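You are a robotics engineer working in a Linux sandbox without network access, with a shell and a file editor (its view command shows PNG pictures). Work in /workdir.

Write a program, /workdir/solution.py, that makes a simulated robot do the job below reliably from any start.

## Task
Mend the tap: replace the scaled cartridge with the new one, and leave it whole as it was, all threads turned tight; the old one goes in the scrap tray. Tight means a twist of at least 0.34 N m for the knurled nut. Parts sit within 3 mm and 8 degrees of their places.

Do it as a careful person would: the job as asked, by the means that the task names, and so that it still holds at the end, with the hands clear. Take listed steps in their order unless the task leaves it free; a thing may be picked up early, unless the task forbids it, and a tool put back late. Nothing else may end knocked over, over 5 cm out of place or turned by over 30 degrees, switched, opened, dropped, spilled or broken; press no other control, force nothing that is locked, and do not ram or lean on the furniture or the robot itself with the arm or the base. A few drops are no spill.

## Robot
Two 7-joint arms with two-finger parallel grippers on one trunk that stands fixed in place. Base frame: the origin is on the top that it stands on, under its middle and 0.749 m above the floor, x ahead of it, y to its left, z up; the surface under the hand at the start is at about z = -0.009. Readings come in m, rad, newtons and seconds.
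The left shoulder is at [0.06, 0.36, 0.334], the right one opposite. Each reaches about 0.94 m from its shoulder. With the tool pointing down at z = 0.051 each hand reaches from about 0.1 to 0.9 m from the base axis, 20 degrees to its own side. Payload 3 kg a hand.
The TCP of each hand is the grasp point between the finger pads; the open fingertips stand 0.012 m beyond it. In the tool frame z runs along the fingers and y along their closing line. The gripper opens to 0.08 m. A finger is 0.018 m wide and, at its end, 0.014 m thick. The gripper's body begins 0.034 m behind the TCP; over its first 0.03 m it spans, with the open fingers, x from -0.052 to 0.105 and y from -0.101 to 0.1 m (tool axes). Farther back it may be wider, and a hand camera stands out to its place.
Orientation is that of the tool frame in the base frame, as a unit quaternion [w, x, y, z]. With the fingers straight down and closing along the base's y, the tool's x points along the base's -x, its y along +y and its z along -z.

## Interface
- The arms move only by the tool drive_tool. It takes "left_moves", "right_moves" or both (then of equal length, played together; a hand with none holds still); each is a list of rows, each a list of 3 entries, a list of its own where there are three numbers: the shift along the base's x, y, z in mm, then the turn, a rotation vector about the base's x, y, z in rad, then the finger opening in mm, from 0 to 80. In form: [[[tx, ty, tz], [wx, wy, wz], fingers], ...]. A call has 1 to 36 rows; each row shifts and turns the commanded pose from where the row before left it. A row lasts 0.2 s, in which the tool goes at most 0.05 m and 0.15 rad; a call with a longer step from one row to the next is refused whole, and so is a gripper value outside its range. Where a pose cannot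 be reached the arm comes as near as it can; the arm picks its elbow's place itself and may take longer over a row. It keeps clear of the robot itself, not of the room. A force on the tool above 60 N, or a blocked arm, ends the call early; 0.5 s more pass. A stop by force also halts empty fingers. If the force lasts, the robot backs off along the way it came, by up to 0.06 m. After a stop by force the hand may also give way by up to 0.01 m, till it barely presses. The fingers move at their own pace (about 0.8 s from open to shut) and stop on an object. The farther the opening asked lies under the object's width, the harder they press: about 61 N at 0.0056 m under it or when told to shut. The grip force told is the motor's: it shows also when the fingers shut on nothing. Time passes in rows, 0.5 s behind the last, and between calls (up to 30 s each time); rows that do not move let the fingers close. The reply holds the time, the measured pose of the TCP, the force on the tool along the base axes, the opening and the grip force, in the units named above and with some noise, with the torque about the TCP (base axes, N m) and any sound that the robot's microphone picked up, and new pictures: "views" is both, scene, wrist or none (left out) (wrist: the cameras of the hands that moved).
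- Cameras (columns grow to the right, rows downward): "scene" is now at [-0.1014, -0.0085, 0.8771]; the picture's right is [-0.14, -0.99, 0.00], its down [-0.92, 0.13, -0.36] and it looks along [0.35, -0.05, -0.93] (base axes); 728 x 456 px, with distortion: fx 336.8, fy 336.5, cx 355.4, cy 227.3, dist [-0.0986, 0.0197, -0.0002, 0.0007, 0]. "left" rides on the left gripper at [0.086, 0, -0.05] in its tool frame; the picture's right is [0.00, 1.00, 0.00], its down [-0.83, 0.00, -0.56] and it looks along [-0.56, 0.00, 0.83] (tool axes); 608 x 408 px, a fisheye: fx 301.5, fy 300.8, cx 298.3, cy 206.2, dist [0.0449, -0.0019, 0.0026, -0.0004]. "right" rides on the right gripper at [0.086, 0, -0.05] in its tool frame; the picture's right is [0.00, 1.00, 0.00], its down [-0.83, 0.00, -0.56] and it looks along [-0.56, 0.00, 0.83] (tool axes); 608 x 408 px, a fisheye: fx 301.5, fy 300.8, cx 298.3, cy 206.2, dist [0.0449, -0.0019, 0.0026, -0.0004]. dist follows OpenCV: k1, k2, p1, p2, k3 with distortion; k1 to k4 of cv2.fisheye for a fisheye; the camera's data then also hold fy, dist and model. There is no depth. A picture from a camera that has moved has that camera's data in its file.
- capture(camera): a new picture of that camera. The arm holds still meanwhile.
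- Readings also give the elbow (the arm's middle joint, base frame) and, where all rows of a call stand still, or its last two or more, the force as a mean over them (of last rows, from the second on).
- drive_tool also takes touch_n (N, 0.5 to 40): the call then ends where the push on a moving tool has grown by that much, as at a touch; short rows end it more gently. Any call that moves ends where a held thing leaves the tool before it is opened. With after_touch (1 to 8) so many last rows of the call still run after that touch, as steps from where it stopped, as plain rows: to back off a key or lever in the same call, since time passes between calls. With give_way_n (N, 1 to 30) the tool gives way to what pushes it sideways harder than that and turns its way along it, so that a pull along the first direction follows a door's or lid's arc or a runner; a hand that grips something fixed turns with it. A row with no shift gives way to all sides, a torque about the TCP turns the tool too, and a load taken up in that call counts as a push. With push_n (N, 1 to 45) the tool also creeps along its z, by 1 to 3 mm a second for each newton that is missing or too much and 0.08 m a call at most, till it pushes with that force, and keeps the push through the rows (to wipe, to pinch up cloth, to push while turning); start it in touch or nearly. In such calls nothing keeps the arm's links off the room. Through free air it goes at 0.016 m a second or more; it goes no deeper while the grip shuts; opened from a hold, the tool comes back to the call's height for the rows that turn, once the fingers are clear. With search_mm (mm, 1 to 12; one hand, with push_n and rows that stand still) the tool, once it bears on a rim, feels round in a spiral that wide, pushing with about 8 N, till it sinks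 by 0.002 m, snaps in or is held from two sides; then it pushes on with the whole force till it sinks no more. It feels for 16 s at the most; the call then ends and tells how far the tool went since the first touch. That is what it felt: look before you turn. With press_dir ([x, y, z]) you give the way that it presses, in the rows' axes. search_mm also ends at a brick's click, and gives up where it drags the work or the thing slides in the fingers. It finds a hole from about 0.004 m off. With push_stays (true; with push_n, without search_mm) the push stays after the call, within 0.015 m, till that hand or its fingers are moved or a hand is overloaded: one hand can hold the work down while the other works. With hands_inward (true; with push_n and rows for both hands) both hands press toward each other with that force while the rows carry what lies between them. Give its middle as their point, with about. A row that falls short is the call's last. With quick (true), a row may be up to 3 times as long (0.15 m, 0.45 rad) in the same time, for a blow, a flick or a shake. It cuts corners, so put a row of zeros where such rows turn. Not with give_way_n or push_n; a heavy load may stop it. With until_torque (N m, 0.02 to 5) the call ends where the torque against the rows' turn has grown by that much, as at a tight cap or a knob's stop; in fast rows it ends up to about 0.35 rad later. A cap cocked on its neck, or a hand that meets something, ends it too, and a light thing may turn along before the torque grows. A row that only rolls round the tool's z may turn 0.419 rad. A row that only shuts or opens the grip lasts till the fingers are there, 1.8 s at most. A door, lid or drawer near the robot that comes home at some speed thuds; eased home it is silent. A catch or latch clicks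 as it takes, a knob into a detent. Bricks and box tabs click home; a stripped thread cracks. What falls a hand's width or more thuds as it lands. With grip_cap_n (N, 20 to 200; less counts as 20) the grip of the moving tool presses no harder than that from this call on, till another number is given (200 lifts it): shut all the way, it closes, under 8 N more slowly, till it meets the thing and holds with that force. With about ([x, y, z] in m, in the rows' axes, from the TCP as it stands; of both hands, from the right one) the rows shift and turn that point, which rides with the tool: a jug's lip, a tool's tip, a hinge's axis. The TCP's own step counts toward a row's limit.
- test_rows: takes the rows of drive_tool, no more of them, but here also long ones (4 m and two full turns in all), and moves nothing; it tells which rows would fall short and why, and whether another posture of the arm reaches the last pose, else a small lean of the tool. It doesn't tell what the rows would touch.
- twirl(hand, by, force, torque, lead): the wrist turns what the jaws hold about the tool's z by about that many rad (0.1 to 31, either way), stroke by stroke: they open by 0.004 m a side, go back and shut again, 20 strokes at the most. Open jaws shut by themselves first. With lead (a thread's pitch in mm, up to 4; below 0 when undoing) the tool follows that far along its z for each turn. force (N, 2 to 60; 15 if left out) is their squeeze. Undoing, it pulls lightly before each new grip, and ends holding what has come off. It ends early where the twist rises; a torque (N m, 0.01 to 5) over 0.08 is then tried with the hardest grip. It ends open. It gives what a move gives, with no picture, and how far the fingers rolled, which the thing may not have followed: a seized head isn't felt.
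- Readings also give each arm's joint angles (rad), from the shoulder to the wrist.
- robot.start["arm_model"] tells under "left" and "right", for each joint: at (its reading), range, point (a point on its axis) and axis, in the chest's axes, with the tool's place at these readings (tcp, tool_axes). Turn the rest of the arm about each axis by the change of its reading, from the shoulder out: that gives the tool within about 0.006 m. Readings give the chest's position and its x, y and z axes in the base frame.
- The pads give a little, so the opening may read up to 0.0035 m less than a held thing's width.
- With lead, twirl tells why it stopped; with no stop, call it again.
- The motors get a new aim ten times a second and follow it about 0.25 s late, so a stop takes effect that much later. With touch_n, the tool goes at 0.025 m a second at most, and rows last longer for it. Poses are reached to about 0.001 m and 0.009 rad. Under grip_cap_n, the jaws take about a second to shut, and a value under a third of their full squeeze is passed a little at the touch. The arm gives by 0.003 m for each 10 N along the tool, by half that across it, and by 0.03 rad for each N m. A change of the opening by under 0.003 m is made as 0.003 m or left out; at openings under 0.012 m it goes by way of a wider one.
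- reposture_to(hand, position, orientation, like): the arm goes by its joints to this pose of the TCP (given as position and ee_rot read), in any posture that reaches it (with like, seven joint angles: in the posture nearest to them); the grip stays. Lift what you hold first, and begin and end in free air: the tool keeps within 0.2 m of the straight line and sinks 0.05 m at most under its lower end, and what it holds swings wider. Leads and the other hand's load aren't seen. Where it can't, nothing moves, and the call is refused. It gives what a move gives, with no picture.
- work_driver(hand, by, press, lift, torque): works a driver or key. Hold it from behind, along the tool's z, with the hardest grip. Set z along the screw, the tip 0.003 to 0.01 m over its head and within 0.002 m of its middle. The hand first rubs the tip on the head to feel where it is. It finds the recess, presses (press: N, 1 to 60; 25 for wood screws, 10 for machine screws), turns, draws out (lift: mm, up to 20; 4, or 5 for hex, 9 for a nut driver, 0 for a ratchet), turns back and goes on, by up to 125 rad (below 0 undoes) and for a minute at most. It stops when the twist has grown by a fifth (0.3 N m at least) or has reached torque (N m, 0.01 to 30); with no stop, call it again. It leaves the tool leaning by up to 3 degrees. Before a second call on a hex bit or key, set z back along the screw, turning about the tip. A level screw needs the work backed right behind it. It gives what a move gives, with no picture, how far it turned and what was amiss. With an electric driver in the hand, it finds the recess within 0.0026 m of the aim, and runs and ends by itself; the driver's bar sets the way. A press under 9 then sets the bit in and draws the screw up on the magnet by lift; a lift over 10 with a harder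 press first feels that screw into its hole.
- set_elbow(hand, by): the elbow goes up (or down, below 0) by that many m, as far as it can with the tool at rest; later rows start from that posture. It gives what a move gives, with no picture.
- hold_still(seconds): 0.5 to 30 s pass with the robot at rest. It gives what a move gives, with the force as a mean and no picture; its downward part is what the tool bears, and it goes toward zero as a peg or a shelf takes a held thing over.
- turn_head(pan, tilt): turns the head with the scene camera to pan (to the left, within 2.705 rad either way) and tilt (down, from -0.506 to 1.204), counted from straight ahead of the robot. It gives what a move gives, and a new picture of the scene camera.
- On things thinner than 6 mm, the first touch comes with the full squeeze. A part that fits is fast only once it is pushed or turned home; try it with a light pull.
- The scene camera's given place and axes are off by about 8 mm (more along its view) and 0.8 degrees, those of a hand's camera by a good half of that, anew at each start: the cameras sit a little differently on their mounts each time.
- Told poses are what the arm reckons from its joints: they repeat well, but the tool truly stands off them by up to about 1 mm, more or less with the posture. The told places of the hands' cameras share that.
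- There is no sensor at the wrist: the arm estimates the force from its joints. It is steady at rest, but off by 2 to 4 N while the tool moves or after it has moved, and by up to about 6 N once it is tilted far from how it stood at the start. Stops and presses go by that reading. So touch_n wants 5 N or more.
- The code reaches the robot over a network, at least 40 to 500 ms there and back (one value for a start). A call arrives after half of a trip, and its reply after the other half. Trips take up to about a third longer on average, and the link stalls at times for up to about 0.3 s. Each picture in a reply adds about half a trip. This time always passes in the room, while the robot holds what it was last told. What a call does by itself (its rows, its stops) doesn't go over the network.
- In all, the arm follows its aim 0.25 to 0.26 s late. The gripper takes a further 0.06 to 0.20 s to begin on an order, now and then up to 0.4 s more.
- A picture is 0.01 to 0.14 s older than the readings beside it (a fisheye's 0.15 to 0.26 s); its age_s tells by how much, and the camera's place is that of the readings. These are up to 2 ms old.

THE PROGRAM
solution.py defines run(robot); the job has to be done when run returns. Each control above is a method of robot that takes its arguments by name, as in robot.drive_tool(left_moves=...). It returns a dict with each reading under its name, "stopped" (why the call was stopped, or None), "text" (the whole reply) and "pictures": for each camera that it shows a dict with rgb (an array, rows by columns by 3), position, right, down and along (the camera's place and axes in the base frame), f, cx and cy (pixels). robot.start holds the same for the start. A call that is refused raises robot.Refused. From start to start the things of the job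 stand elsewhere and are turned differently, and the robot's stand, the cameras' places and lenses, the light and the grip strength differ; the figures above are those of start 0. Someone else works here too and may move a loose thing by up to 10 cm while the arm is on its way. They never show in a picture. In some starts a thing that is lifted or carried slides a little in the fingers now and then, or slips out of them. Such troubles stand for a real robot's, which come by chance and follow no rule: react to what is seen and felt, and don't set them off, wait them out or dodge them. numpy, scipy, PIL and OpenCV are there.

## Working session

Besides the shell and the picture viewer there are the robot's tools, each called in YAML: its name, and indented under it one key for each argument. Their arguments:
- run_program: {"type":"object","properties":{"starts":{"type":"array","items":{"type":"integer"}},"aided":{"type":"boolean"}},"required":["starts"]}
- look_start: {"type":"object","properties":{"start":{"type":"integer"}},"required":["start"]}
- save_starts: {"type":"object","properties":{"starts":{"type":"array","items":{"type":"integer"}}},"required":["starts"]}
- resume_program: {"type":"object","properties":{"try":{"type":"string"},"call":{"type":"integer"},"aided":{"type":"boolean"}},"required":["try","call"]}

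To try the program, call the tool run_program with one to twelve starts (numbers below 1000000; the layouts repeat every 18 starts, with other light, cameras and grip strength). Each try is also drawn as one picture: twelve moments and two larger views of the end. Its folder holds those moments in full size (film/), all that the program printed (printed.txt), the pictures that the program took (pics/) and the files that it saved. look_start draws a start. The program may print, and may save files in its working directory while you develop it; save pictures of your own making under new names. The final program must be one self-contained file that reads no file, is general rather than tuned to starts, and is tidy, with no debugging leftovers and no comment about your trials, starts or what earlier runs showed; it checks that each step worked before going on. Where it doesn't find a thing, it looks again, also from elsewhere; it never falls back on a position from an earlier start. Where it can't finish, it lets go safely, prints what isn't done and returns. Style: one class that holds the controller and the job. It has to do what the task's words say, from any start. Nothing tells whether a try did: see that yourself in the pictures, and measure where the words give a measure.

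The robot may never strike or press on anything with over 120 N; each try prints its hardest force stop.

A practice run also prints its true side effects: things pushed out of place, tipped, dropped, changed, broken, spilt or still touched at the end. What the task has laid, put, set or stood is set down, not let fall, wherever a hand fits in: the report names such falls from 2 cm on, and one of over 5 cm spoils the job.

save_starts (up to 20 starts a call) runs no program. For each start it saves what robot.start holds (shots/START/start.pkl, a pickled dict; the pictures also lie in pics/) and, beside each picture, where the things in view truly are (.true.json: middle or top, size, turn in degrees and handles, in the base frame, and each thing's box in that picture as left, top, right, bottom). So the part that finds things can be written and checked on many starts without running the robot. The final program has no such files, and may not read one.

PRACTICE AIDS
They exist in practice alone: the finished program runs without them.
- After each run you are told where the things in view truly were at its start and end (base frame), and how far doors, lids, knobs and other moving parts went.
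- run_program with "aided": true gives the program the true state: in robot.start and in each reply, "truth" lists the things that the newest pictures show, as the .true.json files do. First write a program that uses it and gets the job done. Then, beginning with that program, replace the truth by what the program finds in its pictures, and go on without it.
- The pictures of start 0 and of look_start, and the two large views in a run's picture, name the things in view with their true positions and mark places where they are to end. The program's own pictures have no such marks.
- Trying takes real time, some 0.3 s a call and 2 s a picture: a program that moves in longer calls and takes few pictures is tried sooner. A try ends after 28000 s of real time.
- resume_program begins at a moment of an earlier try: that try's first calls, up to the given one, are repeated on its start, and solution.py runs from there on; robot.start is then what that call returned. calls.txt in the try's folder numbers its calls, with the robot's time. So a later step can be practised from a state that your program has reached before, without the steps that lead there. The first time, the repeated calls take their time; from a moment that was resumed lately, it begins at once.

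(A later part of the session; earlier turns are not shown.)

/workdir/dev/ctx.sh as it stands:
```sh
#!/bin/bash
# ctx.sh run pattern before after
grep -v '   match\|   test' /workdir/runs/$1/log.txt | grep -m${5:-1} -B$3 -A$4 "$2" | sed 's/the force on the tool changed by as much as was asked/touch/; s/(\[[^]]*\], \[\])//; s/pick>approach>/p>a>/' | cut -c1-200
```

run_program:
  starts: [0,1,2,3,4,5,6,7,8,9,10,11]
  aided: true

```text
start 0: the program ran to its end; ended at 1156 s after 424 calls; force stops 0; side effects: none; picture: runs/037_start0/film.png
truly, at the start (base frame, m): new cartridge middle [0.149, 0.172, 0.029], turned -23.0 degrees; tap lever middle [0.199, 0.005, 0.146], turned -85.0 degrees; dome cover middle [0.195, 0.039, 0.106], turned -85.0 degrees; scrap top [0.284, -0.26, -0.005], turned -102.0 degrees; mixer tap leaflet middle [0.381, 0.116, 0.132], turned -81.0 degrees
truly, at the end (base frame, m): new cartridge middle [0.123, 0.297, 0.007], turned -43.0 degrees; scald stop ring middle [0.412, -0.495, -0.005], turned 169.0 degrees; tap lever middle [0.45, -0.394, 0.008], turned -50.0 degrees; knurled nut middle [0.572, -0.4, 0.004], turned -160.0 degrees; dome cover middle [0.429, -0.256, 0.013], turned -140.0 degrees; scaled cartridge middle [0.288, -0.261, 0.033], turned -20.0 degrees; scrap top [0.284, -0.26, -0.005], turned -102.0 degrees; scrap tray middle [0.284, -0.26, 0.005], turned -102.0 degrees; mixer tap leaflet middle [0.381, 0.116, 0.132], turned -81.0 degrees
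Trouble* 66 set_down>carry_over>travel heard: thud
Trouble: the lever slipped out of the fingers
Trouble: the fingers missed the lever
Trouble: things stand otherwise than thought where the old cartridge was to go
Trouble: the new cartridge slipped out of the fingers
Trouble: the new cartridge is not where it seemed to be
Not done: gave up new cartridge
cpu 457 s, pictures 113

start 1: the program ran to its end; ended at 611 s after 295 calls; force stops 0; side effects: none; picture: runs/037_start1/film.png
truly, at the start (base frame, m): new cartridge middle [0.193, 0.189, 0.029], turned 167.0 degrees; tap lever middle [0.263, 0.049, 0.147], turned -99.0 degrees; dome cover middle [0.269, 0.082, 0.106], turned -99.0 degrees; scrap top [0.203, -0.19, -0.005], turned -98.0 degrees; mixer tap leaflet middle [0.597, 0.141, 0.121], turned -86.0 degrees
truly, at the end (base frame, m): new cartridge middle [0.193, 0.189, 0.029], turned 167.0 degrees; scald stop ring middle [0.269, 0.082, 0.118], turned -99.0 degrees; tap lever middle [0.342, 0.196, 0.004], turned -37.0 degrees; knurled nut middle [0.269, 0.082, 0.1], turned -99.0 degrees; dome cover middle [0.356, -0.087, 0.017], turned 134.0 degrees; scaled cartridge middle [0.269, 0.082, 0.111], turned -99.0 degrees; scrap top [0.203, -0.19, -0.005], turned -98.0 degrees; scrap tray middle [0.203, -0.19, 0.004], turned -98.0 degrees; mixer tap leaflet middle [0.597, 0.141, 0.121], turned -86.0 degrees
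Trouble* 73 set_down>carry_over>travel heard: thud
Trouble: the lever slipped out of the fingers
Trouble* 142 set_down>carry_over>travel heard: thud
Trouble: the dome cover slipped out of the fingers
Trouble: the dome cover does not stand on the table
Trouble: the dome cover is not where it seemed to be
Trouble: the fingers missed the dome cover
Not done: gave up dome cover
cpu 90 s, pictures 86

start 2: the program ran to its end; ended at 1630 s after 710 calls; force stops 0; side effects: none; picture: runs/037_start2/film.png
truly, at the start (base frame, m): new cartridge middle [0.249, 0.232, 0.036], turned 142.0 degrees; tap lever middle [0.236, 0.026, 0.165], turned -82.0 degrees; dome cover middle [0.231, 0.063, 0.12], turned -82.0 degrees; scrap top [0.221, -0.162, -0.002], turned -111.0 degrees; mixer tap leaflet middle [0.507, 0.044, 0.135], turned -73.0 degrees; scrap tray middle [0.221, -0.162, 0.008], turned -111.0 degrees
truly, at the end (base frame, m): new cartridge middle [0.231, 0.063, 0.126], turned 98.0 degrees; scald stop ring middle [0.231, 0.063, 0.133], turned -80.0 degrees; tap lever middle [0.398, -0.121, 0.009], turned -43.0 degrees; dome cover middle [0.231, 0.063, 0.12], turned 52.0 degrees; scaled cartridge middle [0.231, -0.141, 0.04], turned -130.0 degrees; scrap top [0.221, -0.162, -0.002], turned -111.0 degrees; mixer tap leaflet middle [0.507, 0.044, 0.135], turned -73.0 degrees; scrap tray middle [0.221, -0.162, 0.008], turned -111.0 degrees
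Trouble: the dome cover slipped out of the fingers
Trouble: the dome cover does not stand on the table
Trouble* 327 set_down>carry_over>travel heard: thud
Trouble: the stop ring slipped out of the fingers
Trouble: something is in the way under the old cartridge
Trouble: the old cartridge needs another grip
Trouble: the new cartridge slipped out of the fingers
The nut bears 1.42 N m
Trouble* 1000 insert>carry_over>travel heard: thud
Trouble: the dome cover needs another grip
Trouble* 1277 insert>carry_over>travel heard: thud
Trouble: the lever slipped out of the fingers
Trouble: the lever stopped 23 mm over its seat
Trouble: the lever needs another grip
Trouble: the lever stopped 10 mm over its seat
Trouble: the lever stopped 11 mm over its seat
Trouble: the lever has turned too far in the fingers
Not done: put the lever on
cpu 143 s, pictures 142

start 3: the program ran to its end; ended at 716 s after 310 calls; force stops 3, the hardest at 68 N; side effects: none; picture: runs/037_start3/film.png
truly, at the start (base frame, m): new cartridge middle [0.172, 0.089, 0.038], turned -75.0 degrees; tap lever middle [0.26, 0.081, 0.158], turned -105.0 degrees; dome cover middle [0.269, 0.115, 0.116], turned -105.0 degrees; scrap top [0.159, -0.18, 0.002], turned -127.0 degrees; mixer tap leaflet middle [0.492, 0.125, 0.14], turned -107.0 degrees
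truly, at the end (base frame, m): new cartridge middle [0.154, -0.034, 0.015], turned -154.0 degrees; tap lever middle [0.349, 0.225, 0.016], turned -61.0 degrees; dome cover middle [0.397, -0.208, 0.021], turned -140.0 degrees; scaled cartridge middle [0.174, -0.163, 0.042], turned 20.0 degrees; scrap top [0.16, -0.18, 0.002], turned -127.0 degrees; scrap tray middle [0.16, -0.18, 0.012], turned -127.0 degrees; mixer tap leaflet middle [0.492, 0.125, 0.14], turned -107.0 degrees
Trouble* 265 set_down>carry_over>travel heard: thud
Trouble: the knurled nut slipped out of the fingers
Trouble: the old cartridge has turned too far in the fingers
Trouble* 396 insert>carry_over>travel heard: thud
Trouble: the new cartridge slipped out of the fingers
Trouble: the hand could not get at the new cartridge
Trouble* 602 pull_free>move stopped in row 7 : the force on the tool passed its limit at 68 N (the readings ar
Trouble* 662 pull_free>move stopped in row 8 : the force on the tool passed its limit at 60 N (the readings ar
Trouble* 686 pull_free>move stopped in row 8 : the force on the tool passed its limit at 60 N (the readings ar
Not done: put the new cartridge in
cpu 137 s, pictures 53

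start 4: the program ran to its end; ended at 459 s after 191 calls; force stops 5, the hardest at 110 N; side effects: none; picture: runs/037_start4/film.png
truly, at the start (base frame, m): new cartridge middle [0.085, 0.171, 0.032], turned 148.0 degrees; tap lever middle [0.255, 0.117, 0.151], turned -82.0 degrees; dome cover middle [0.25, 0.151, 0.11], turned -82.0 degrees; scrap top [0.17, -0.088, -0.004], turned -115.0 degrees; mixer tap leaflet middle [0.545, 0.267, 0.126], turned -64.0 degrees
truly, at the end (base frame, m): new cartridge middle [0.085, 0.171, 0.032], turned 148.0 degrees; tap lever middle [0.256, 0.117, 0.151], turned -80.0 degrees; dome cover middle [0.25, 0.151, 0.11], turned -82.0 degrees; scrap top [0.13, 0.011, -0.004], turned -115.0 degrees; scrap tray middle [0.13, 0.011, 0.006], turned -115.0 degrees
Trouble: the lever slipped out of the fingers
Trouble* 82 pull_free>travel stopped in row 13 : the force on the tool passed its limit at 73 N (the readings 
Trouble: the arm was stopped on its way
Trouble* 96 pull_free>travel stopped in row 13 : the force on the tool passed its limit at 68 N (the readings 
Trouble* 110 pull_free>travel stopped in row 13 : the force on the tool passed its limit at 75 N (the readings
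Trouble: the hand could not get at the lever
Trouble* 205 pull_free>travel stopped in row 20 : the force on the tool passed its limit at 110 N (the reading
Trouble* 219 pull_free>travel stopped in row 17 : the force on the tool passed its limit at 77 N (the readings
Not done: take the lever off
cpu 97 s, pictures 45

start 5: the program ran to its end; ended at 949 s after 1120 calls; force stops 1, the hardest at 62 N; side effects: none; picture: runs/037_start5/film.png
truly, at the start (base frame, m): new cartridge middle [0.242, 0.225, 0.038], turned -68.0 degrees; tap lever middle [0.255, 0.058, 0.16], turned -88.0 degrees; dome cover middle [0.253, 0.093, 0.118], turned -88.0 degrees; scrap top [0.265, -0.113, 0.001], turned -92.0 degrees; mixer tap leaflet middle [0.547, -0.026, 0.126], turned -74.0 degrees; scrap tray middle [0.265, -0.113, 0.011], turned -92.0 degrees
truly, at the end (base frame, m): new cartridge middle [0.166, 0.48, 0.015], turned -159.0 degrees; scald stop ring middle [0.412, -0.224, 0.002], turned -140.0 degrees; tap lever middle [0.365, -0.137, 0.011], turned -137.0 degrees; knurled nut middle [0.586, -0.278, 0.011], turned 162.0 degrees; dome cover middle [0.332, 0.272, 0.021], turned -100.0 degrees; scaled cartridge middle [0.253, 0.093, 0.124], turned -88.0 degrees; scrap top [0.26, -0.108, 0.001], turned -93.0 degrees; scrap tray middle [0.26, -0.108, 0.011], turned -93.0 degrees; mixer tap leaflet middle [0.547, -0.026, 0.126], turned -74.0 degrees
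Trouble* 66 set_down>carry_over>travel heard: thud
Trouble: the lever slipped out of the fingers
Trouble* 96 pull_free>move stopped in row 12 : the force on the tool passed its limit at 62 N (the readings ar
Trouble: the hand could not get at the lever
Trouble* 161 set_down>lower>move the right forearm leant on something, up to 67 N
Trouble* 161 set_down>lower>move stopped in row 12 : the arm was blocked (forearm on something outside)
Trouble* 164 set_down>lower>move the right forearm leant on something, up to 69 N
Trouble* 164 set_down>lower>move stopped in row 9 : the arm was blocked (forearm on something outside)
Trouble* 169 set_down>lower>move the right forearm leant on something, up to 66 N
Trouble* 169 set_down>lower>move stopped in row 14 : the arm was blocked (forearm on something outside)
Trouble* 173 set_down>lower>move the right forearm leant on something, up to 68 N
Trouble* 173 set_down>lower>move stopped in row 16 : the arm was blocked (forearm on something outside)
Trouble* 177 set_down>lower>move the right forearm leant on something, up to 67 N
Trouble* 177 set_down>lower>move stopped in row 15 : the arm was blocked (forearm on something outside)
Trouble: something is in the way under the lever
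Trouble* 366 set_down>carry_over>travel heard: thud
Trouble: the knurled nut slipped out of the fingers
Trouble: the knurled nut does not stand on the table
Trouble* 639 set_down>carry_over>travel heard: thud
Trouble: the hand could not get at the knurled nut
Trouble: the knurled nut is not to be seen
Trouble: the hand was stopped on its way up
Not done: take the knurled nut off
cpu 201 s, pictures 82

start 6: the program ran to its end; ended at 1379 s after 602 calls; force stops 0; side effects: none; picture: runs/037_start6/film.png
truly, at the start (base frame, m): new cartridge middle [0.105, 0.221, 0.037], turned -12.0 degrees; tap lever middle [0.247, 0.014, 0.153], turned -85.0 degrees; dome cover middle [0.244, 0.048, 0.113], turned -85.0 degrees; scrap top [0.359, -0.157, 0.003], turned -101.0 degrees; mixer tap leaflet middle [0.531, -0.01, 0.138], turned -84.0 degrees; scrap tray middle [0.359, -0.157, 0.013], turned -101.0 degrees
truly, at the end (base frame, m): new cartridge middle [0.244, 0.048, 0.119], turned -85.0 degrees; scald stop ring middle [0.243, 0.048, 0.125], turned -82.0 degrees; tap lever middle [0.275, 0.229, 0.016], turned 140.0 degrees; knurled nut middle [0.244, 0.048, 0.107], turned 173.0 degrees; dome cover middle [0.353, 0.12, 0.025], turned 53.0 degrees; scaled cartridge middle [0.355, -0.155, 0.041], turned -120.0 degrees; scrap top [0.359, -0.157, 0.003], turned -101.0 degrees; mixer tap leaflet middle [0.532, -0.01, 0.138], turned -84.0 degrees; scrap tray middle [0.359, -0.157, 0.013], turned -101.0 degrees
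Trouble* 76 set_down>carry_over>travel heard: thud
Trouble: the lever slipped out of the fingers
Trouble: the new cartridge needs another grip
Trouble: the new cartridge slipped out of the fingers
Trouble: the knurled nut slipped out of the fingers
The nut bears 0.69 N m
Trouble: the dome cover slipped out of the fingers
Trouble: the hand could not get at the dome cover
Trouble: the dome cover does not stand on the table
Trouble: the fingers missed the dome cover
Not done: press the dome cover on
cpu 166 s, pictures 103

start 7: the program ran to its end; ended at 3823 s after 5371 calls; force stops 1, the hardest at 60 N; side effects: none; picture: runs/037_start7/film.png
truly, at the start (base frame, m): new cartridge middle [0.324, 0.289, 0.03], turned -94.0 degrees; tap lever middle [0.254, 0.043, 0.153], turned -92.0 degrees; dome cover middle [0.255, 0.078, 0.111], turned -92.0 degrees; scrap top [0.167, -0.11, -0.006], turned -122.0 degrees; mixer tap leaflet middle [0.529, 0.001, 0.124], turned -82.0 degrees
truly, at the end (base frame, m): new cartridge middle [0.324, 0.289, 0.03], turned -94.0 degrees; tap lever middle [0.343, -0.145, 0.008], turned -100.0 degrees; dome cover middle [0.334, 0.225, 0.014], turned -120.0 degrees; scaled cartridge middle [0.266, 0.414, 0.007], turned -160.0 degrees; scrap top [0.167, -0.11, -0.006], turned -122.0 degrees
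Trouble* 108 set_down>carry_over>travel heard: thud
Trouble: the dome cover slipped out of the fingers
Trouble: the old cartridge slipped out of the fingers
Trouble: the hand could not get at the old cartridge
Trouble* 456 pull_free>move stopped in row 7 : the force on the tool passed its limit at 60 N (the readings ar
Trouble: the hand can't bring the old cartridge to the table in this grip
Trouble: the hand was stopped on its way up
Not done: put the old cartridge in the scrap tray
cpu 1859 s, pictures 45

start 8: the program ran to its end; ended at 711 s after 325 calls; force stops 0; side effects: none; picture: runs/037_start8/film.png
truly, at the start (base frame, m): new cartridge middle [0.112, 0.085, 0.037], turned 61.0 degrees; tap lever middle [0.236, -0.027, 0.161], turned -105.0 degrees; dome cover middle [0.245, 0.008, 0.118], turned -105.0 degrees; scrap top [0.087, -0.159, 0.0], turned -76.0 degrees; mixer tap leaflet middle [0.495, -0.163, 0.122], turned -109.0 degrees
truly, at the end (base frame, m): new cartridge middle [0.112, 0.085, 0.037], turned 61.0 degrees; scald stop ring middle [0.348, 0.241, 0.001], turned -120.0 degrees; tap lever middle [0.286, 0.131, 0.015], turned -60.0 degrees; knurled nut middle [0.364, -0.08, 0.021], turned -91.0 degrees; dome cover middle [0.39, 0.154, 0.02], turned -114.0 degrees; scaled cartridge middle [0.245, 0.008, 0.124], turned -105.0 degrees; scrap top [0.087, -0.159, 0.0], turned -76.0 degrees; mixer tap leaflet middle [0.499, -0.165, 0.122], turned -110.0 degrees; scrap tray middle [0.087, -0.159, 0.01], turned -76.0 degrees
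Trouble: the knurled nut slipped out of the fingers
Trouble: the hand could not get at the knurled nut
Trouble: the knurled nut does not stand on the table
Not done: take the knurled nut off
cpu 65 s, pictures 74

start 9: the program ran to its end; ended at 180 s after 92 calls; force stops 0; side effects: none; picture: runs/037_start9/film.png
truly, at the start (base frame, m): new cartridge middle [0.27, 0.258, 0.035], turned 139.0 degrees; tap lever middle [0.253, 0.091, 0.155], turned -87.0 degrees; dome cover middle [0.252, 0.126, 0.114], turned -87.0 degrees; scrap top [0.233, -0.179, -0.001], turned -102.0 degrees; mixer tap leaflet middle [0.475, 0.131, 0.133], turned -94.0 degrees
truly, at the end (base frame, m): new cartridge middle [0.27, 0.258, 0.035], turned 139.0 degrees; scald stop ring middle [0.252, 0.126, 0.125], turned -87.0 degrees; tap lever middle [0.379, -0.238, 0.013], turned -120.0 degrees; knurled nut middle [0.252, 0.126, 0.107], turned -87.0 degrees; dome cover middle [0.329, 0.534, 0.022], turned -154.0 degrees; scaled cartridge middle [0.252, 0.126, 0.119], turned -87.0 degrees; scrap top [0.233, -0.179, -0.001], turned -102.0 degrees; mixer tap leaflet middle [0.475, 0.131, 0.133], turned -94.0 degrees
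Trouble* 109 set_down>carry_over>travel heard: thud
Trouble: the dome cover slipped out of the fingers
Trouble: the hand could not get at the dome cover
Not done: take the dome cover off
cpu 48 s, pictures 27

start 10: the program ran to its end; ended at 483 s after 209 calls; force stops 0; side effects: mt old was dropped, not set down; picture: runs/037_start10/film.png
truly, at the start (base frame, m): new cartridge middle [0.28, 0.182, 0.036], turned 8.0 degrees; tap lever middle [0.269, 0.036, 0.158], turned -80.0 degrees; dome cover middle [0.263, 0.071, 0.116], turned -80.0 degrees; scrap top [0.25, -0.212, 0.0], turned -51.0 degrees; mixer tap leaflet middle [0.616, -0.024, 0.132], turned -64.0 degrees
truly, at the end (base frame, m): new cartridge middle [0.28, 0.182, 0.036], turned 8.0 degrees; scald stop ring middle [0.364, 0.176, 0.0], turned 150.0 degrees; tap lever middle [0.402, -0.13, 0.014], turned -80.0 degrees; knurled nut middle [0.428, -0.016, 0.01], turned 94.0 degrees; dome cover middle [0.332, 0.273, 0.019], turned -69.0 degrees; scaled cartridge middle [0.067, 0.034, 0.036], turned -32.0 degrees; scrap top [0.25, -0.212, 0.0], turned -51.0 degrees
Trouble: the old cartridge slipped out of the fingers
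Trouble: the hand could not get at the old cartridge
Not done: put the old cartridge in the scrap tray
cpu 157 s, pictures 46

start 11: the program ran to its end; ended at 766 s after 384 calls; force stops 0; side effects: none; picture: runs/037_start11/film.png
truly, at the start (base frame, m): new cartridge middle [0.318, 0.234, 0.036], turned 9.0 degrees; tap lever middle [0.232, 0.086, 0.155], turned -86.0 degrees; dome cover middle [0.23, 0.12, 0.114], turned -86.0 degrees; scrap top [0.209, -0.193, 0.001], turned -105.0 degrees; mixer tap leaflet middle [0.492, 0.173, 0.131], turned -86.0 degrees
truly, at the end (base frame, m): new cartridge middle [0.23, 0.121, 0.119], turned 96.0 degrees; tap lever middle [0.233, 0.086, 0.155], turned -84.0 degrees; dome cover middle [0.23, 0.12, 0.114], turned -106.0 degrees; scaled cartridge middle [0.203, -0.173, 0.04], turned 74.0 degrees; scrap top [0.195, -0.213, 0.001], turned -115.0 degrees; mixer tap leaflet middle [0.492, 0.173, 0.131], turned -86.0 degrees
Trouble* 278 set_down>carry_over>travel heard: thud
Trouble: the old cartridge slipped out of the fingers
The nut bears 1.20 N m
Trouble* 604 insert>carry_over>travel heard: thud
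Trouble: the dome cover slipped out of the fingers
Trouble* 695 insert>carry_over>travel heard: thud
Trouble: the lever slipped out of the fingers
Trouble: the hand could not get at the lever
cpu 75 s, pictures 67
```

```bash
cd /workdir && dev/ctx.sh 037_start4 DROP 6 45
```

```text
  59.0 pick>lower>move [249.6, 152.0, 151.6] h98.8 l0.3 F[-0.2, -3.1, 0.4] Tz0.20 w67.0 
  60.8 pick>set_fingers [249.6, 151.9, 151.4] h98.8 l0.3 F[-0.3, -3.1, 0.4] Tz0.19 w43.2 
   grip force 44.7
  61.6 pick>look [249.6, 151.9, 151.4] h98.8 l0.3 F[-0.3, -3.4, 0.3] Tz0.20 w43.2 
  63.3 pick>take>rise>move [249.4, 151.7, 167.6] h98.8 l0.3 F[0.0, -0.2, -0.8] Tz-0.08 w43.2 
  64.3 lift_clear>rise>move [249.5, 151.1, 189.8] h98.8 l0.3 F[0.4, -0.8, -0.4] Tz0.07 w43.2 
DROP ('lever', 0) 2 of 14
  66.5 set_down>carry_over>travel [309.4, 117.1, 193.0] h92.8 l0.3 F[0.3, -1.1, 1.7] Tz0.03 w57.2 
  67.9 set_down>carry_over>travel [309.4, 117.1, 193.0] h92.8 l0.2 F[0.1, -1.1, 1.6] Tz0.03 w0.0 
  69.3 set_down>carry_over>travel>let_go>set_fingers [309.4, 117.1, 192.9] h92.8 l0.2 F[0.0, -1.1, 1.6] Tz0.04 w67.0 
Trouble: the lever slipped out of the fingers
  72.8 approach>lookouts>travel [338.0, 159.2, 254.3] h55.7 l28.7 F[0.4, -2.2, 0.2] Tz-0.01 w80.0 
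  73.6 approach>lookouts>look [338.1, 159.1, 254.4] h55.8 l28.7 F[0.4, -2.1, 0.1] Tz-0.01 w80.0 
   fit v8 lever 0.42 [321.4, 114.2, -6.6, 98.7, 0.0] ('TRUE', [0.254, 0.117, 0.151], 0.131, -82.0, 2)
  82.1 pull_free>travel [321.6, 113.7, 103.3] h14.4 l0.8 F[0.9, -0.9, 1.2] Tz0.04 w0.0 ([0.976, 0.365, 0.087, 2.244, -0.051, 0.55, 0.85], ['stopped in row 13 : the force on the tool passed its limit a
Trouble* 82 pull_free>travel stopped in row 13 : the force on the tool passed its limit at 73 N (the readings are from after the stop)
Trouble: the arm was stopped on its way
  86.8 approach>lookouts>travel [352.0, 155.1, 254.4] h54.5 l28.3 F[-0.3, -2.2, 0.1] Tz-0.02 w80.0 
  87.6 approach>lookouts>look [351.9, 155.1, 254.3] h54.4 l28.3 F[-0.6, -2.3, 0.2] Tz-0.01 w80.0 
   fit v9 lever 0.44 [320.8, 121.5, -6.6, 98.2, 0.0] ('TRUE', [0.254, 0.117, 0.151], 0.131, -82.0, 2)
  96.0 pull_free>travel [318.7, 121.6, 101.7] h15.2 l1.2 F[-0.9, -2.2, 3.0] Tz0.00 w0.0 ([0.953, 0.382, 0.117, 2.224, -0.058, 0.553, 0.846], ['stopped in row 13 : the force on the tool passed its limi
Trouble* 96 pull_free>travel stopped in row 13 : the force on the tool passed its limit at 68 N (the readings are from after the stop)
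Trouble: the arm was stopped on its way
 100.6 approach>lookouts>travel [350.8, 162.9, 254.3] h54.8 l28.0 F[1.4, -3.4, 1.2] Tz-0.14 w80.0 
 101.4 approach>lookouts>look [350.7, 162.8, 254.0] h54.7 l28.0 F[1.6, -3.3, 1.3] Tz-0.14 w80.0 
   fit v10 lever 0.44 [321.6, 115.9, -6.6, 98.7, 0.0] ('TRUE', [0.255, 0.117, 0.151], 0.131, -82.0, 2)
 109.8 pull_free>travel [321.9, 116.2, 103.6] h14.9 l0.9 F[-1.5, 0.3, 2.9] Tz0.01 w0.0 ([0.923, 0.37, 0.138, 2.239, -0.072, 0.546, 0.852], ['stopped in row 13 : the force on the tool passed its limit 
Trouble* 110 pull_free>travel stopped in row 13 : the force on the tool passed its limit at 75 N (the readings are from after the stop)
Trouble: the arm was stopped on its way
 114.5 approach>lookouts>travel [351.7, 157.1, 254.6] h54.5 l28.4 F[-0.2, -4.1, 0.8] Tz-0.07 w79.6 
 115.3 approach>lookouts>look [351.7, 157.0, 254.4] h54.4 l28.5 F[-0.2, -3.9, 0.8] Tz-0.10 w79.6 
   fit v11 lever 0.44 [319.4, 127.2, -6.6, 98.1, 0.0] ('TRUE', [0.255, 0.117, 0.151], 0.131, -82.0, 2)
 125.7 pull_free>travel [319.8, 126.5, 79.7] h164.6 l11.7 F[-1.5, -0.7, 0.3] Tz0.02 w0.0 
 131.1 pull_free>lower>move [319.8, 127.1, 34.8] h164.1 l11.5 F[-0.2, -0.6, -0.3] Tz-0.01 w0.0 
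 134.9 pull_free>move [398.4, 116.5, 6.8] h164.2 l11.6 F[-5.9, -2.1, 7.8] Tz0.07 w0.0 
 136.3 pull_free>rise>move [399.8, 115.6, 44.2] h164.2 l11.5 F[-1.2, -0.6, 0.7] Tz-0.17 w0.0 
Trouble: the hand could not get at the lever
 140.0 approach>go_above>travel [397.5, 116.4, 71.8] h98.0 l0.3 F[-0.1, -1.3, 0.1] Tz-0.19 w66.4 
 140.9 approach>look [397.5, 116.4, 71.8] h98.0 l0.3 F[-0.4, -1.6, 0.5] Tz-0.21 w66.4 
   fit v12 lever 0.07 [381.1, 98.6, -6.6, -159.4, 0.0] ('TRUE', [0.255, 0.117, 0.151], 0.131, -82.0, 2)
 145.1 approach>search>lookouts>travel [432.3, 154.4, 254.4] h48.2 l28.9 F[-2.2, -3.5, -0.4] Tz-0.10 w79.6 
 145.9 approach>search>lookouts>look [432.6, 154.4, 254.2] h48.3 l28.8 F[-0.6, -3.4, 0.1] Tz-0.10 w79.6 
   fit v13 lever 0.27 [159.7, 232.9, -6.6, 83.3, 0.0] ('TRUE', [0.255, 0.117, 0.151], 0.131, -82.0, 2)
   fit v13 lever 0.48 [298.1, 165.2, -6.6, -79.2, 0.0] ('TRUE', [0.255, 0.117, 0.151], 0.131, -82.0, 2)
 151.2 approach>search>lookouts>travel [353.4, 141.4, 253.8] h151.0 l28.8 F[2.3, -2.2, 0.2] Tz-0.02 w79.6 
 152.1 approach>search>lookouts>look [353.4, 141.5, 253.8] h150.7 l28.7 F[2.5, -2.6, 0.0] Tz-0.01 w79.6 
   fit v14 lever 0.38 [150.3, 176.7, -6.6, -89.1, 0.0] ('TRUE', [0.255, 0.117, 0.151], 0.131, -82.0, 2)
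   fit v14 lever 0.35 [139.4, 130.8, -6.6, -71.5, 0.0] ('TRUE', [0.255, 0.117, 0.151], 0.131, -82.0, 2)
   fit v14 lever 0.32 [190.8, -118.9, -2.6, 56.0, 0.0] ('TRUE', [0.255, 0.117, 0.151], 0.131, -82.0, 2)
 166.1 pull_free>travel [149.6, 178.0, 79.6] h11.0 l11.3 F[0.7, -1.0, 1.2] Tz0.10 w0.0 
 171.3 pull_free>lower>move [150.0, 175.7, 33.4] h10.9 l11.3 F[-0.6, -0.1, 1.3] Tz0.13 w0.0 
 175.3 pull_free>move [139.9, 97.3, 6.6] h11.1 l11.4 F[1.0, 2.5, 5.8] Tz-0.01 w0.0 
```

View /workdir/runs/037_start4/film.png

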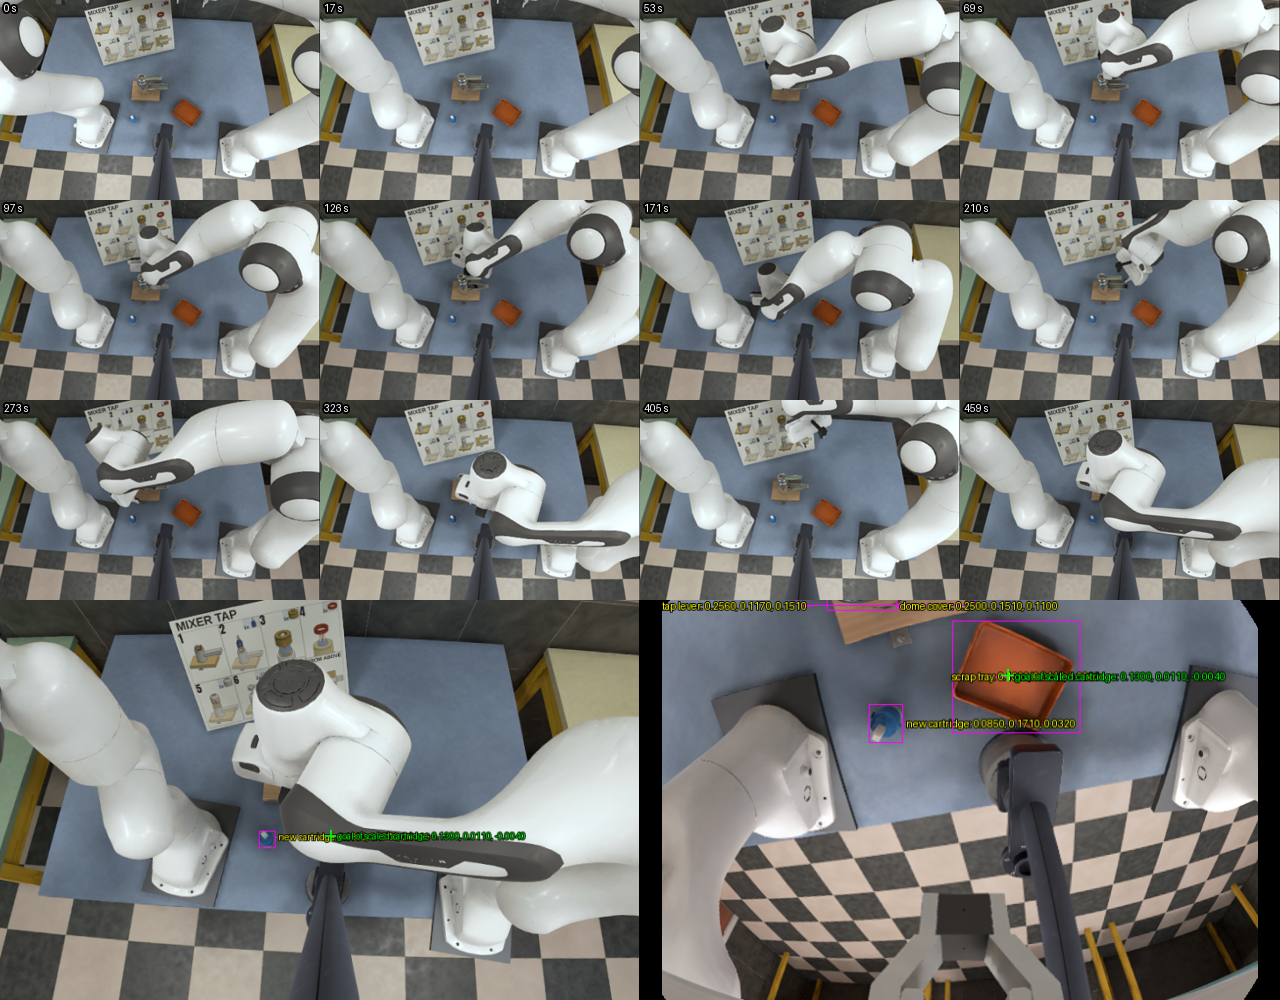

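```bash
cd /workdir && for r in runs/0{1[89],2?,3[0-5]}_*; do [ -f $r/log.txt ] && grep -v '   match\|   test\|   fit' $r/log.txt | grep -B3 "^Trouble: .*slipped" | cut -c1-190 | sed "s|^|$(basename $r) |"; done 2>/dev/null | grep -v -- '--$'
```

```text
024_start0   93.9 lift_clear>rise>move [195.1, 38.7, 202.6] h96.2 l0.3 F[3.5, 1.6, -2.5] Tz-0.11 w51.4 
024_start0   99.4 set_down>carry_over>travel [524.8, -199.5, 260.4] h79.8 l0.5 F[1.4, 0.7, 1.2] Tz-0.10 w39.6 ([0.342, -0.079, -0.01, 2.363, -0.002, 0.848, -1.059], ['heard: thud', 'stopped in row 22 :
024_start0  100.7 set_down>carry_over>travel>let_go>set_fingers [524.6, -199.3, 260.2] h79.8 l0.5 F[1.5, 0.9, -0.1] Tz-0.07 w75.9 ([0.342, -0.079, -0.01, 2.363, -0.002, 0.848, -1.059], [])
024_start0 Trouble: the dome cover slipped out of the fingers
035_start19  160.4 pick>look [268.6, 82.9, 126.1] h100.2 l0.1 F[0.0, 0.2, 0.5] Tz0.05 w33.1 
035_start19  162.6 pick>take>rise>move [269.0, 82.2, 141.5] h100.3 l0.0 F[0.9, 0.1, -1.1] Tz-0.14 w25.5 ['stopped in row 5 : the held thing left the tool']
035_start19  164.1 pick>take>rise>move>let_go>set_fingers [269.1, 82.2, 141.4] h100.3 l0.0 F[0.9, 0.1, -1.0] Tz-0.14 w56.6 
035_start19 Trouble: the stop ring slipped out of the fingers
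035_start19  179.4 pick>take>rise>move [268.4, 82.7, 131.4] h140.6 l0.5 F[3.3, 7.4, -27.9] Tz-0.08 w31.9 
035_start19  180.5 lift_clear>rise>move [267.6, 83.6, 159.4] h140.7 l0.2 F[0.6, -0.1, -0.2] Tz-0.10 w19.4 ['stopped in row 2 : the held thing left the tool']
035_start19  182.0 lift_clear>rise>move>let_go>set_fingers [267.9, 83.2, 159.3] h140.7 l0.3 F[0.4, 0.2, -0.1] Tz-0.10 w57.4 
035_start19 Trouble: the stop ring slipped out of the fingers
035_start23  348.7 lift_clear>rise>move [241.8, 225.0, 94.0] h21.6 l20.0 F[1.2, 1.5, -0.4] Tz0.04 w10.1 
035_start23  350.9 set_down>carry_over>travel [241.3, 225.2, 194.7] h21.5 l20.2 F[0.2, -0.3, -1.4] Tz-0.03 w0.0 ([1.042, 0.482, 0.18, 1.744, 0.194, 1.168, 0.738], ['stopped in row 5 : the held thing lef
035_start23  352.1 set_down>carry_over>travel>let_go>set_fingers [241.2, 225.3, 194.8] h21.5 l20.2 F[1.0, -0.6, -0.9] Tz0.04 w34.1 ([1.042, 0.482, 0.18, 1.744, 0.194, 1.168, 0.738], [])
035_start23 Trouble: the new cartridge slipped out of the fingers
035_start32  371.9 insert>carry_over>travel [396.7, 224.6, 199.4] h120.3 l0.1 F[-0.4, 0.6, 0.8] Tz0.03 w0.0 ([0.976, 0.518, 0.084, 1.689, -0.051, 0.932, -1.019], ['heard: thud', 'stopped in row 6 : the 
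035_start32 Trouble* 372 insert>carry_over>travel heard: thud
035_start32  373.6 insert>carry_over>travel>let_go>set_fingers [396.6, 224.8, 199.6] h120.3 l0.2 F[-0.7, 0.7, 0.8] Tz0.03 w75.5 ([0.976, 0.518, 0.084, 1.689, -0.051, 0.932, -1.019], [])
035_start32 Trouble: the knurled nut slipped out of the fingers
```

```bash
cd /workdir && dev/ctx.sh 037_start1 "DROP ('dome" 2 70 | cut -c1-170
```

```text
 137.6 pick>take>rise>move [268.8, 82.1, 132.9] h90.2 l0.2 F[-0.3, -1.2, -0.6] Tz0.10 w52.1 
 139.6 lift_clear>rise>move [268.7, 82.6, 201.8] h90.2 l0.1 F[0.1, -1.4, 0.1] Tz-0.01 w52.1 
DROP ('dome cover', 0) 3 of 12
 142.1 set_down>carry_over>travel [348.8, -53.7, 193.6] h98.8 l0.4 F[-0.6, -1.5, -0.5] Tz-0.04 w66.3 ([0.499, -0.148, 0.323, 2.639, 0.087, 0.648, -0.974], ['heard: thud']
Trouble* 142 set_down>carry_over>travel heard: thud
 146.3 set_down>carry_over>travel [348.6, -53.3, 193.3] h98.5 l0.3 F[-0.7, -1.5, -0.3] Tz-0.06 w0.0 
 148.1 set_down>carry_over>travel>let_go>set_fingers [348.7, -53.3, 193.3] h98.5 l0.3 F[-0.8, -1.5, -0.1] Tz-0.06 w75.9 
Trouble: the dome cover slipped out of the fingers
 150.8 approach>go_above>travel [347.9, -52.5, 86.6] h118.7 l0.2 F[-0.2, -1.1, -0.7] Tz0.08 w75.9 
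 151.8 approach>look [348.0, -52.8, 86.9] h118.7 l0.2 F[-0.2, -1.3, -1.0] Tz0.08 w75.9 
   fit v17 dome cover 0.10 [353.5, -28.7, -7.9, -91.3, 0.0] ('TRUE', [0.601, -0.217, 0.017], -0.01, -148.0, 90)
   fit v17 dome cover 0.16 [357.7, -6.3, 17.7, 81.0, 90.0] ('TRUE', [0.601, -0.217, 0.017], -0.01, -148.0, 90)
   fit v17 dome cover 0.08 [351.2, -28.0, 37.5, 88.7, 180.0] ('TRUE', [0.601, -0.217, 0.017], -0.01, -148.0, 90)
 157.2 approach>search>lookouts>travel [388.4, -20.9, 255.2] h40.1 l28.8 F[1.5, -1.3, -1.0] Tz-0.16 w79.9 
 158.2 approach>search>lookouts>look [388.2, -20.7, 254.7] h40.3 l28.9 F[1.5, -1.4, -1.2] Tz-0.24 w79.9 
   fit v18 dome cover 0.31 [204.4, 179.3, -7.9, -91.3, 0.0] ('TRUE', [0.601, -0.217, 0.017], -0.01, -148.0, 90)
   fit v18 dome cover 0.44 [200.0, 153.5, 17.7, 36.2, 90.0] ('TRUE', [0.601, -0.217, 0.017], -0.01, -148.0, 90)
   fit v18 dome cover 0.29 [216.0, 171.5, 37.5, 88.7, 180.0] ('TRUE', [0.601, -0.217, 0.017], -0.01, -148.0, 90)
   fit v18 dome cover 0.19 [84.2, 51.3, -7.9, -91.3, 0.0] ('TRUE', [0.601, -0.217, 0.017], -0.01, -148.0, 90)
   fit v18 dome cover 0.25 [100.1, 31.3, 17.7, 123.8, 90.0] ('TRUE', [0.601, -0.217, 0.017], -0.01, -148.0, 90)
   fit v18 dome cover 0.15 [111.0, 26.5, 37.5, 88.7, 180.0] ('TRUE', [0.601, -0.217, 0.017], -0.01, -148.0, 90)
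 163.8 approach>search>lookouts>travel [307.2, -21.8, 254.5] h143.6 l28.5 F[-0.1, -3.4, 1.1] Tz0.09 w79.9 
 164.8 approach>search>lookouts>look [307.7, -21.8, 254.7] h143.2 l28.5 F[-0.6, -3.7, 1.5] Tz0.08 w79.9 
   fit v19 dome cover 0.21 [80.5, 49.0, -7.9, -91.3, 0.0] ('TRUE', [0.601, -0.217, 0.017], -0.01, -148.0, 90)
   fit v19 dome cover 0.26 [98.8, 31.4, 17.7, 129.5, 90.0] ('TRUE', [0.601, -0.217, 0.017], -0.01, -148.0, 90)
   fit v19 dome cover 0.16 [114.4, 38.6, 37.5, 88.7, 180.0] ('TRUE', [0.601, -0.217, 0.017], -0.01, -148.0, 90)
 169.6 approach>search>lookouts>travel [445.6, -73.2, 254.7] h30.6 l28.5 F[-0.1, -2.5, 0.2] Tz-0.01 w79.9 
 170.6 approach>search>lookouts>look [445.2, -73.1, 254.8] h31.0 l28.6 F[0.0, -1.8, -0.1] Tz-0.05 w79.9 
   fit v20 dome cover 0.16 [361.2, 125.8, -7.9, -91.3, 0.0] ('TRUE', [0.601, -0.217, 0.017], -0.01, -148.0, 90)
   fit v20 dome cover 0.26 [367.6, 164.6, 17.7, 57.2, 90.0] ('TRUE', [0.601, -0.217, 0.017], -0.01, -148.0, 90)
   fit v20 dome cover 0.10 [385.6, 175.1, 37.5, 88.7, 180.0] ('TRUE', [0.601, -0.217, 0.017], -0.01, -148.0, 90)
   fit v20 dome cover 0.19 [81.4, 50.0, -7.9, -91.3, 0.0] ('TRUE', [0.601, -0.217, 0.017], -0.01, -148.0, 90)
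   fit v20 dome cover 0.22 [102.5, 32.1, 17.7, -49.7, 90.0] ('TRUE', [0.601, -0.217, 0.017], -0.01, -148.0, 90)
   fit v20 dome cover 0.13 [122.7, 31.7, 37.5, 88.7, 180.0] ('TRUE', [0.601, -0.217, 0.017], -0.01, -148.0, 90)
   fit v20 dome cover 0.20 [81.7, 49.7, -7.8, -91.3, 0.0] ('TRUE', [0.601, -0.217, 0.017], -0.01, -148.0, 90)
   fit v20 dome cover 0.21 [119.0, 4.2, 17.7, -60.8, 90.0] ('TRUE', [0.601, -0.217, 0.017], -0.01, -148.0, 90)
   fit v20 dome cover 0.33 [63.3, 5.0, 37.5, 88.7, 180.0] ('TRUE', [0.601, -0.217, 0.017], -0.01, -148.0, 90)
   fit v20 dome cover 0.36 [199.6, 175.6, -7.9, -91.3, 0.0] ('TRUE', [0.601, -0.217, 0.017], -0.01, -148.0, 90)
   fit v20 dome cover 0.21 [214.6, 158.7, 17.7, -68.5, 90.0] ('TRUE', [0.601, -0.217, 0.017], -0.01, -148.0, 90)
   fit v20 dome cover 0.14 [210.0, 218.0, 37.5, 88.7, 180.0] ('TRUE', [0.601, -0.217, 0.017], -0.01, -148.0, 90)
 176.8 approach>search>lookouts>travel [364.6, -63.2, 254.5] h133.8 l28.9 F[-0.6, -1.1, 3.0] Tz0.27 w79.9 
 177.7 approach>search>lookouts>look [364.7, -63.2, 254.4] h133.7 l28.8 F[-0.4, -1.0, 2.7] Tz0.28 w79.9 
 181.2 approach>search>lookouts>travel [206.6, -55.8, 254.8] h59.0 l28.8 F[1.5, -1.6, -0.2] Tz-0.01 w79.9 
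 182.2 approach>search>lookouts>look [206.5, -55.9, 254.8] h59.2 l28.8 F[1.5, -1.7, -0.3] Tz-0.07 w79.9 
 187.0 approach>search>lookouts>travel [98.0, -73.3, 289.7] h161.7 l0.4 F[1.2, -2.0, 0.2] Tz0.05 w79.9 
 188.0 approach>search>lookouts>look [97.8, -73.4, 289.8] h161.7 l0.4 F[1.0, -3.0, 0.8] Tz0.25 w79.9 
 192.7 approach>search>lookouts>travel [453.5, 267.9, 289.6] h51.8 l0.6 F[-1.2, -1.9, 0.5] Tz0.04 w79.9 
 193.7 approach>search>lookouts>look [453.2, 267.7, 289.9] h52.2 l0.3 F[-1.0, -1.9, -0.2] Tz0.03 w79.9 
 198.5 approach>search>lookouts>travel [353.3, 221.3, 254.4] h155.6 l28.7 F[-0.4, -2.1, 2.3] Tz-0.01 w79.9 
 199.5 approach>search>lookouts>look [353.5, 221.4, 254.4] h155.3 l28.6 F[-0.4, -1.5, 1.9] Tz0.01 w79.9 
   fit v25 dome cover 0.29 [199.4, 192.9, -7.9, -91.3, 0.0] ('TRUE', [0.601, -0.217, 0.017], -0.01, -148.0, 90)
   fit v25 dome cover 0.47 [216.2, 195.9, 17.7, 148.5, 90.0] ('TRUE', [0.601, -0.217, 0.017], -0.01, -148.0, 90)
   fit v25 dome cover 0.19 [205.6, 197.9, 37.5, 88.7, 180.0] ('TRUE', [0.601, -0.217, 0.017], -0.01, -148.0, 90)
 206.2 approach>search>lookouts>travel [594.4, -55.5, 254.3] h121.6 l28.4 F[-0.9, -1.7, 1.8] Tz0.13 w79.9 
 207.2 approach>search>lookouts>look [594.1, -55.4, 254.5] h121.5 l28.3 F[-0.8, -1.6, 1.6] Tz0.12 w79.9 
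   fit v26 dome cover 0.37 [602.6, -223.3, -7.9, -91.3, 0.0] ('TRUE', [0.601, -0.217, 0.017], -0.01, -148.0, 90)
   fit v26 dome cover 0.45 [615.7, -211.2, 17.7, -140.5, 90.0] ('TRUE', [0.601, -0.217, 0.017], -0.01, -148.0, 90)
   fit v26 dome cover 0.30 [606.9, -213.9, 37.5, 88.7, 180.0] ('TRUE', [0.601, -0.217, 0.017], -0.01, -148.0, 90)
 215.6 approach>go_above>travel [601.3, -222.9, 84.4] h39.4 l31.4 F[0.0, 0.4, 1.6] Tz0.21 w75.9 
 216.6 approach>look [601.0, -222.8, 84.5] h39.4 l31.3 F[0.3, 0.2, 1.9] Tz0.25 w75.9 
   fit v27 dome cover 0.36 [610.5, -211.1, -8.1, -140.6, 0.0] ('TRUE', [0.601, -0.217, 0.017], -0.01, -148.0, 90)
   fit v27 dome cover 0.58 [613.3, -236.9, 18.1, 122.9, 89.9] ('TRUE', [0.601, -0.217, 0.017], -0.01, -148.0, 90)
   fit v27 dome cover 0.22 [599.4, -225.5, 37.2, 39.4, 179.9] ('TRUE', [0.601, -0.217, 0.017], -0.01, -148.0, 90)
 222.2 approach>go_above>travel [602.9, -221.5, 83.3] h122.7 l20.1 F[0.4, -1.9, 1.3] Tz0.21 w75.9 
 223.2 approach>look [603.0, -221.0, 82.9] h122.8 l20.1 F[0.1, -1.4, 0.8] Tz0.14 w75.9 
   fit v28 dome cover 0.26 [596.3, -217.6, -7.9, 122.9, 0.0] ('TRUE', [0.601, -0.217, 0.017], -0.01, -148.0, 90)
   fit v28 dome cover 0.45 [614.6, -236.3, 17.8, -57.3, 90.0] ('TRUE', [0.601, -0.217, 0.017], -0.01, -148.0, 90)
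   fit v28 dome cover 0.26 [606.4, -227.8, 37.4, -57.1, 180.0] ('TRUE', [0.601, -0.217, 0.017], -0.01, -148.0, 90)
 225.0 pick>move [605.0, -221.2, 73.9] h122.8 l20.1 F[1.8, -2.0, 0.3] Tz0.06 w75.9 
 229.4 pick>lower>move [604.9, -221.7, 19.5] h122.8 l20.1 F[1.1, -2.5, 0.9] Tz0.19 w75.9 
 231.8 pick>set_fingers [604.8, -221.7, 19.5] h122.8 l20.1 F[1.1, -2.4, 1.2] Tz0.19 w50.5 
   grip force 16.8
 232.8 pick>look [604.8, -221.7, 19.5] h122.8 l20.1 F[1.1, -2.2, 1.1] Tz0.18 w50.5 
```

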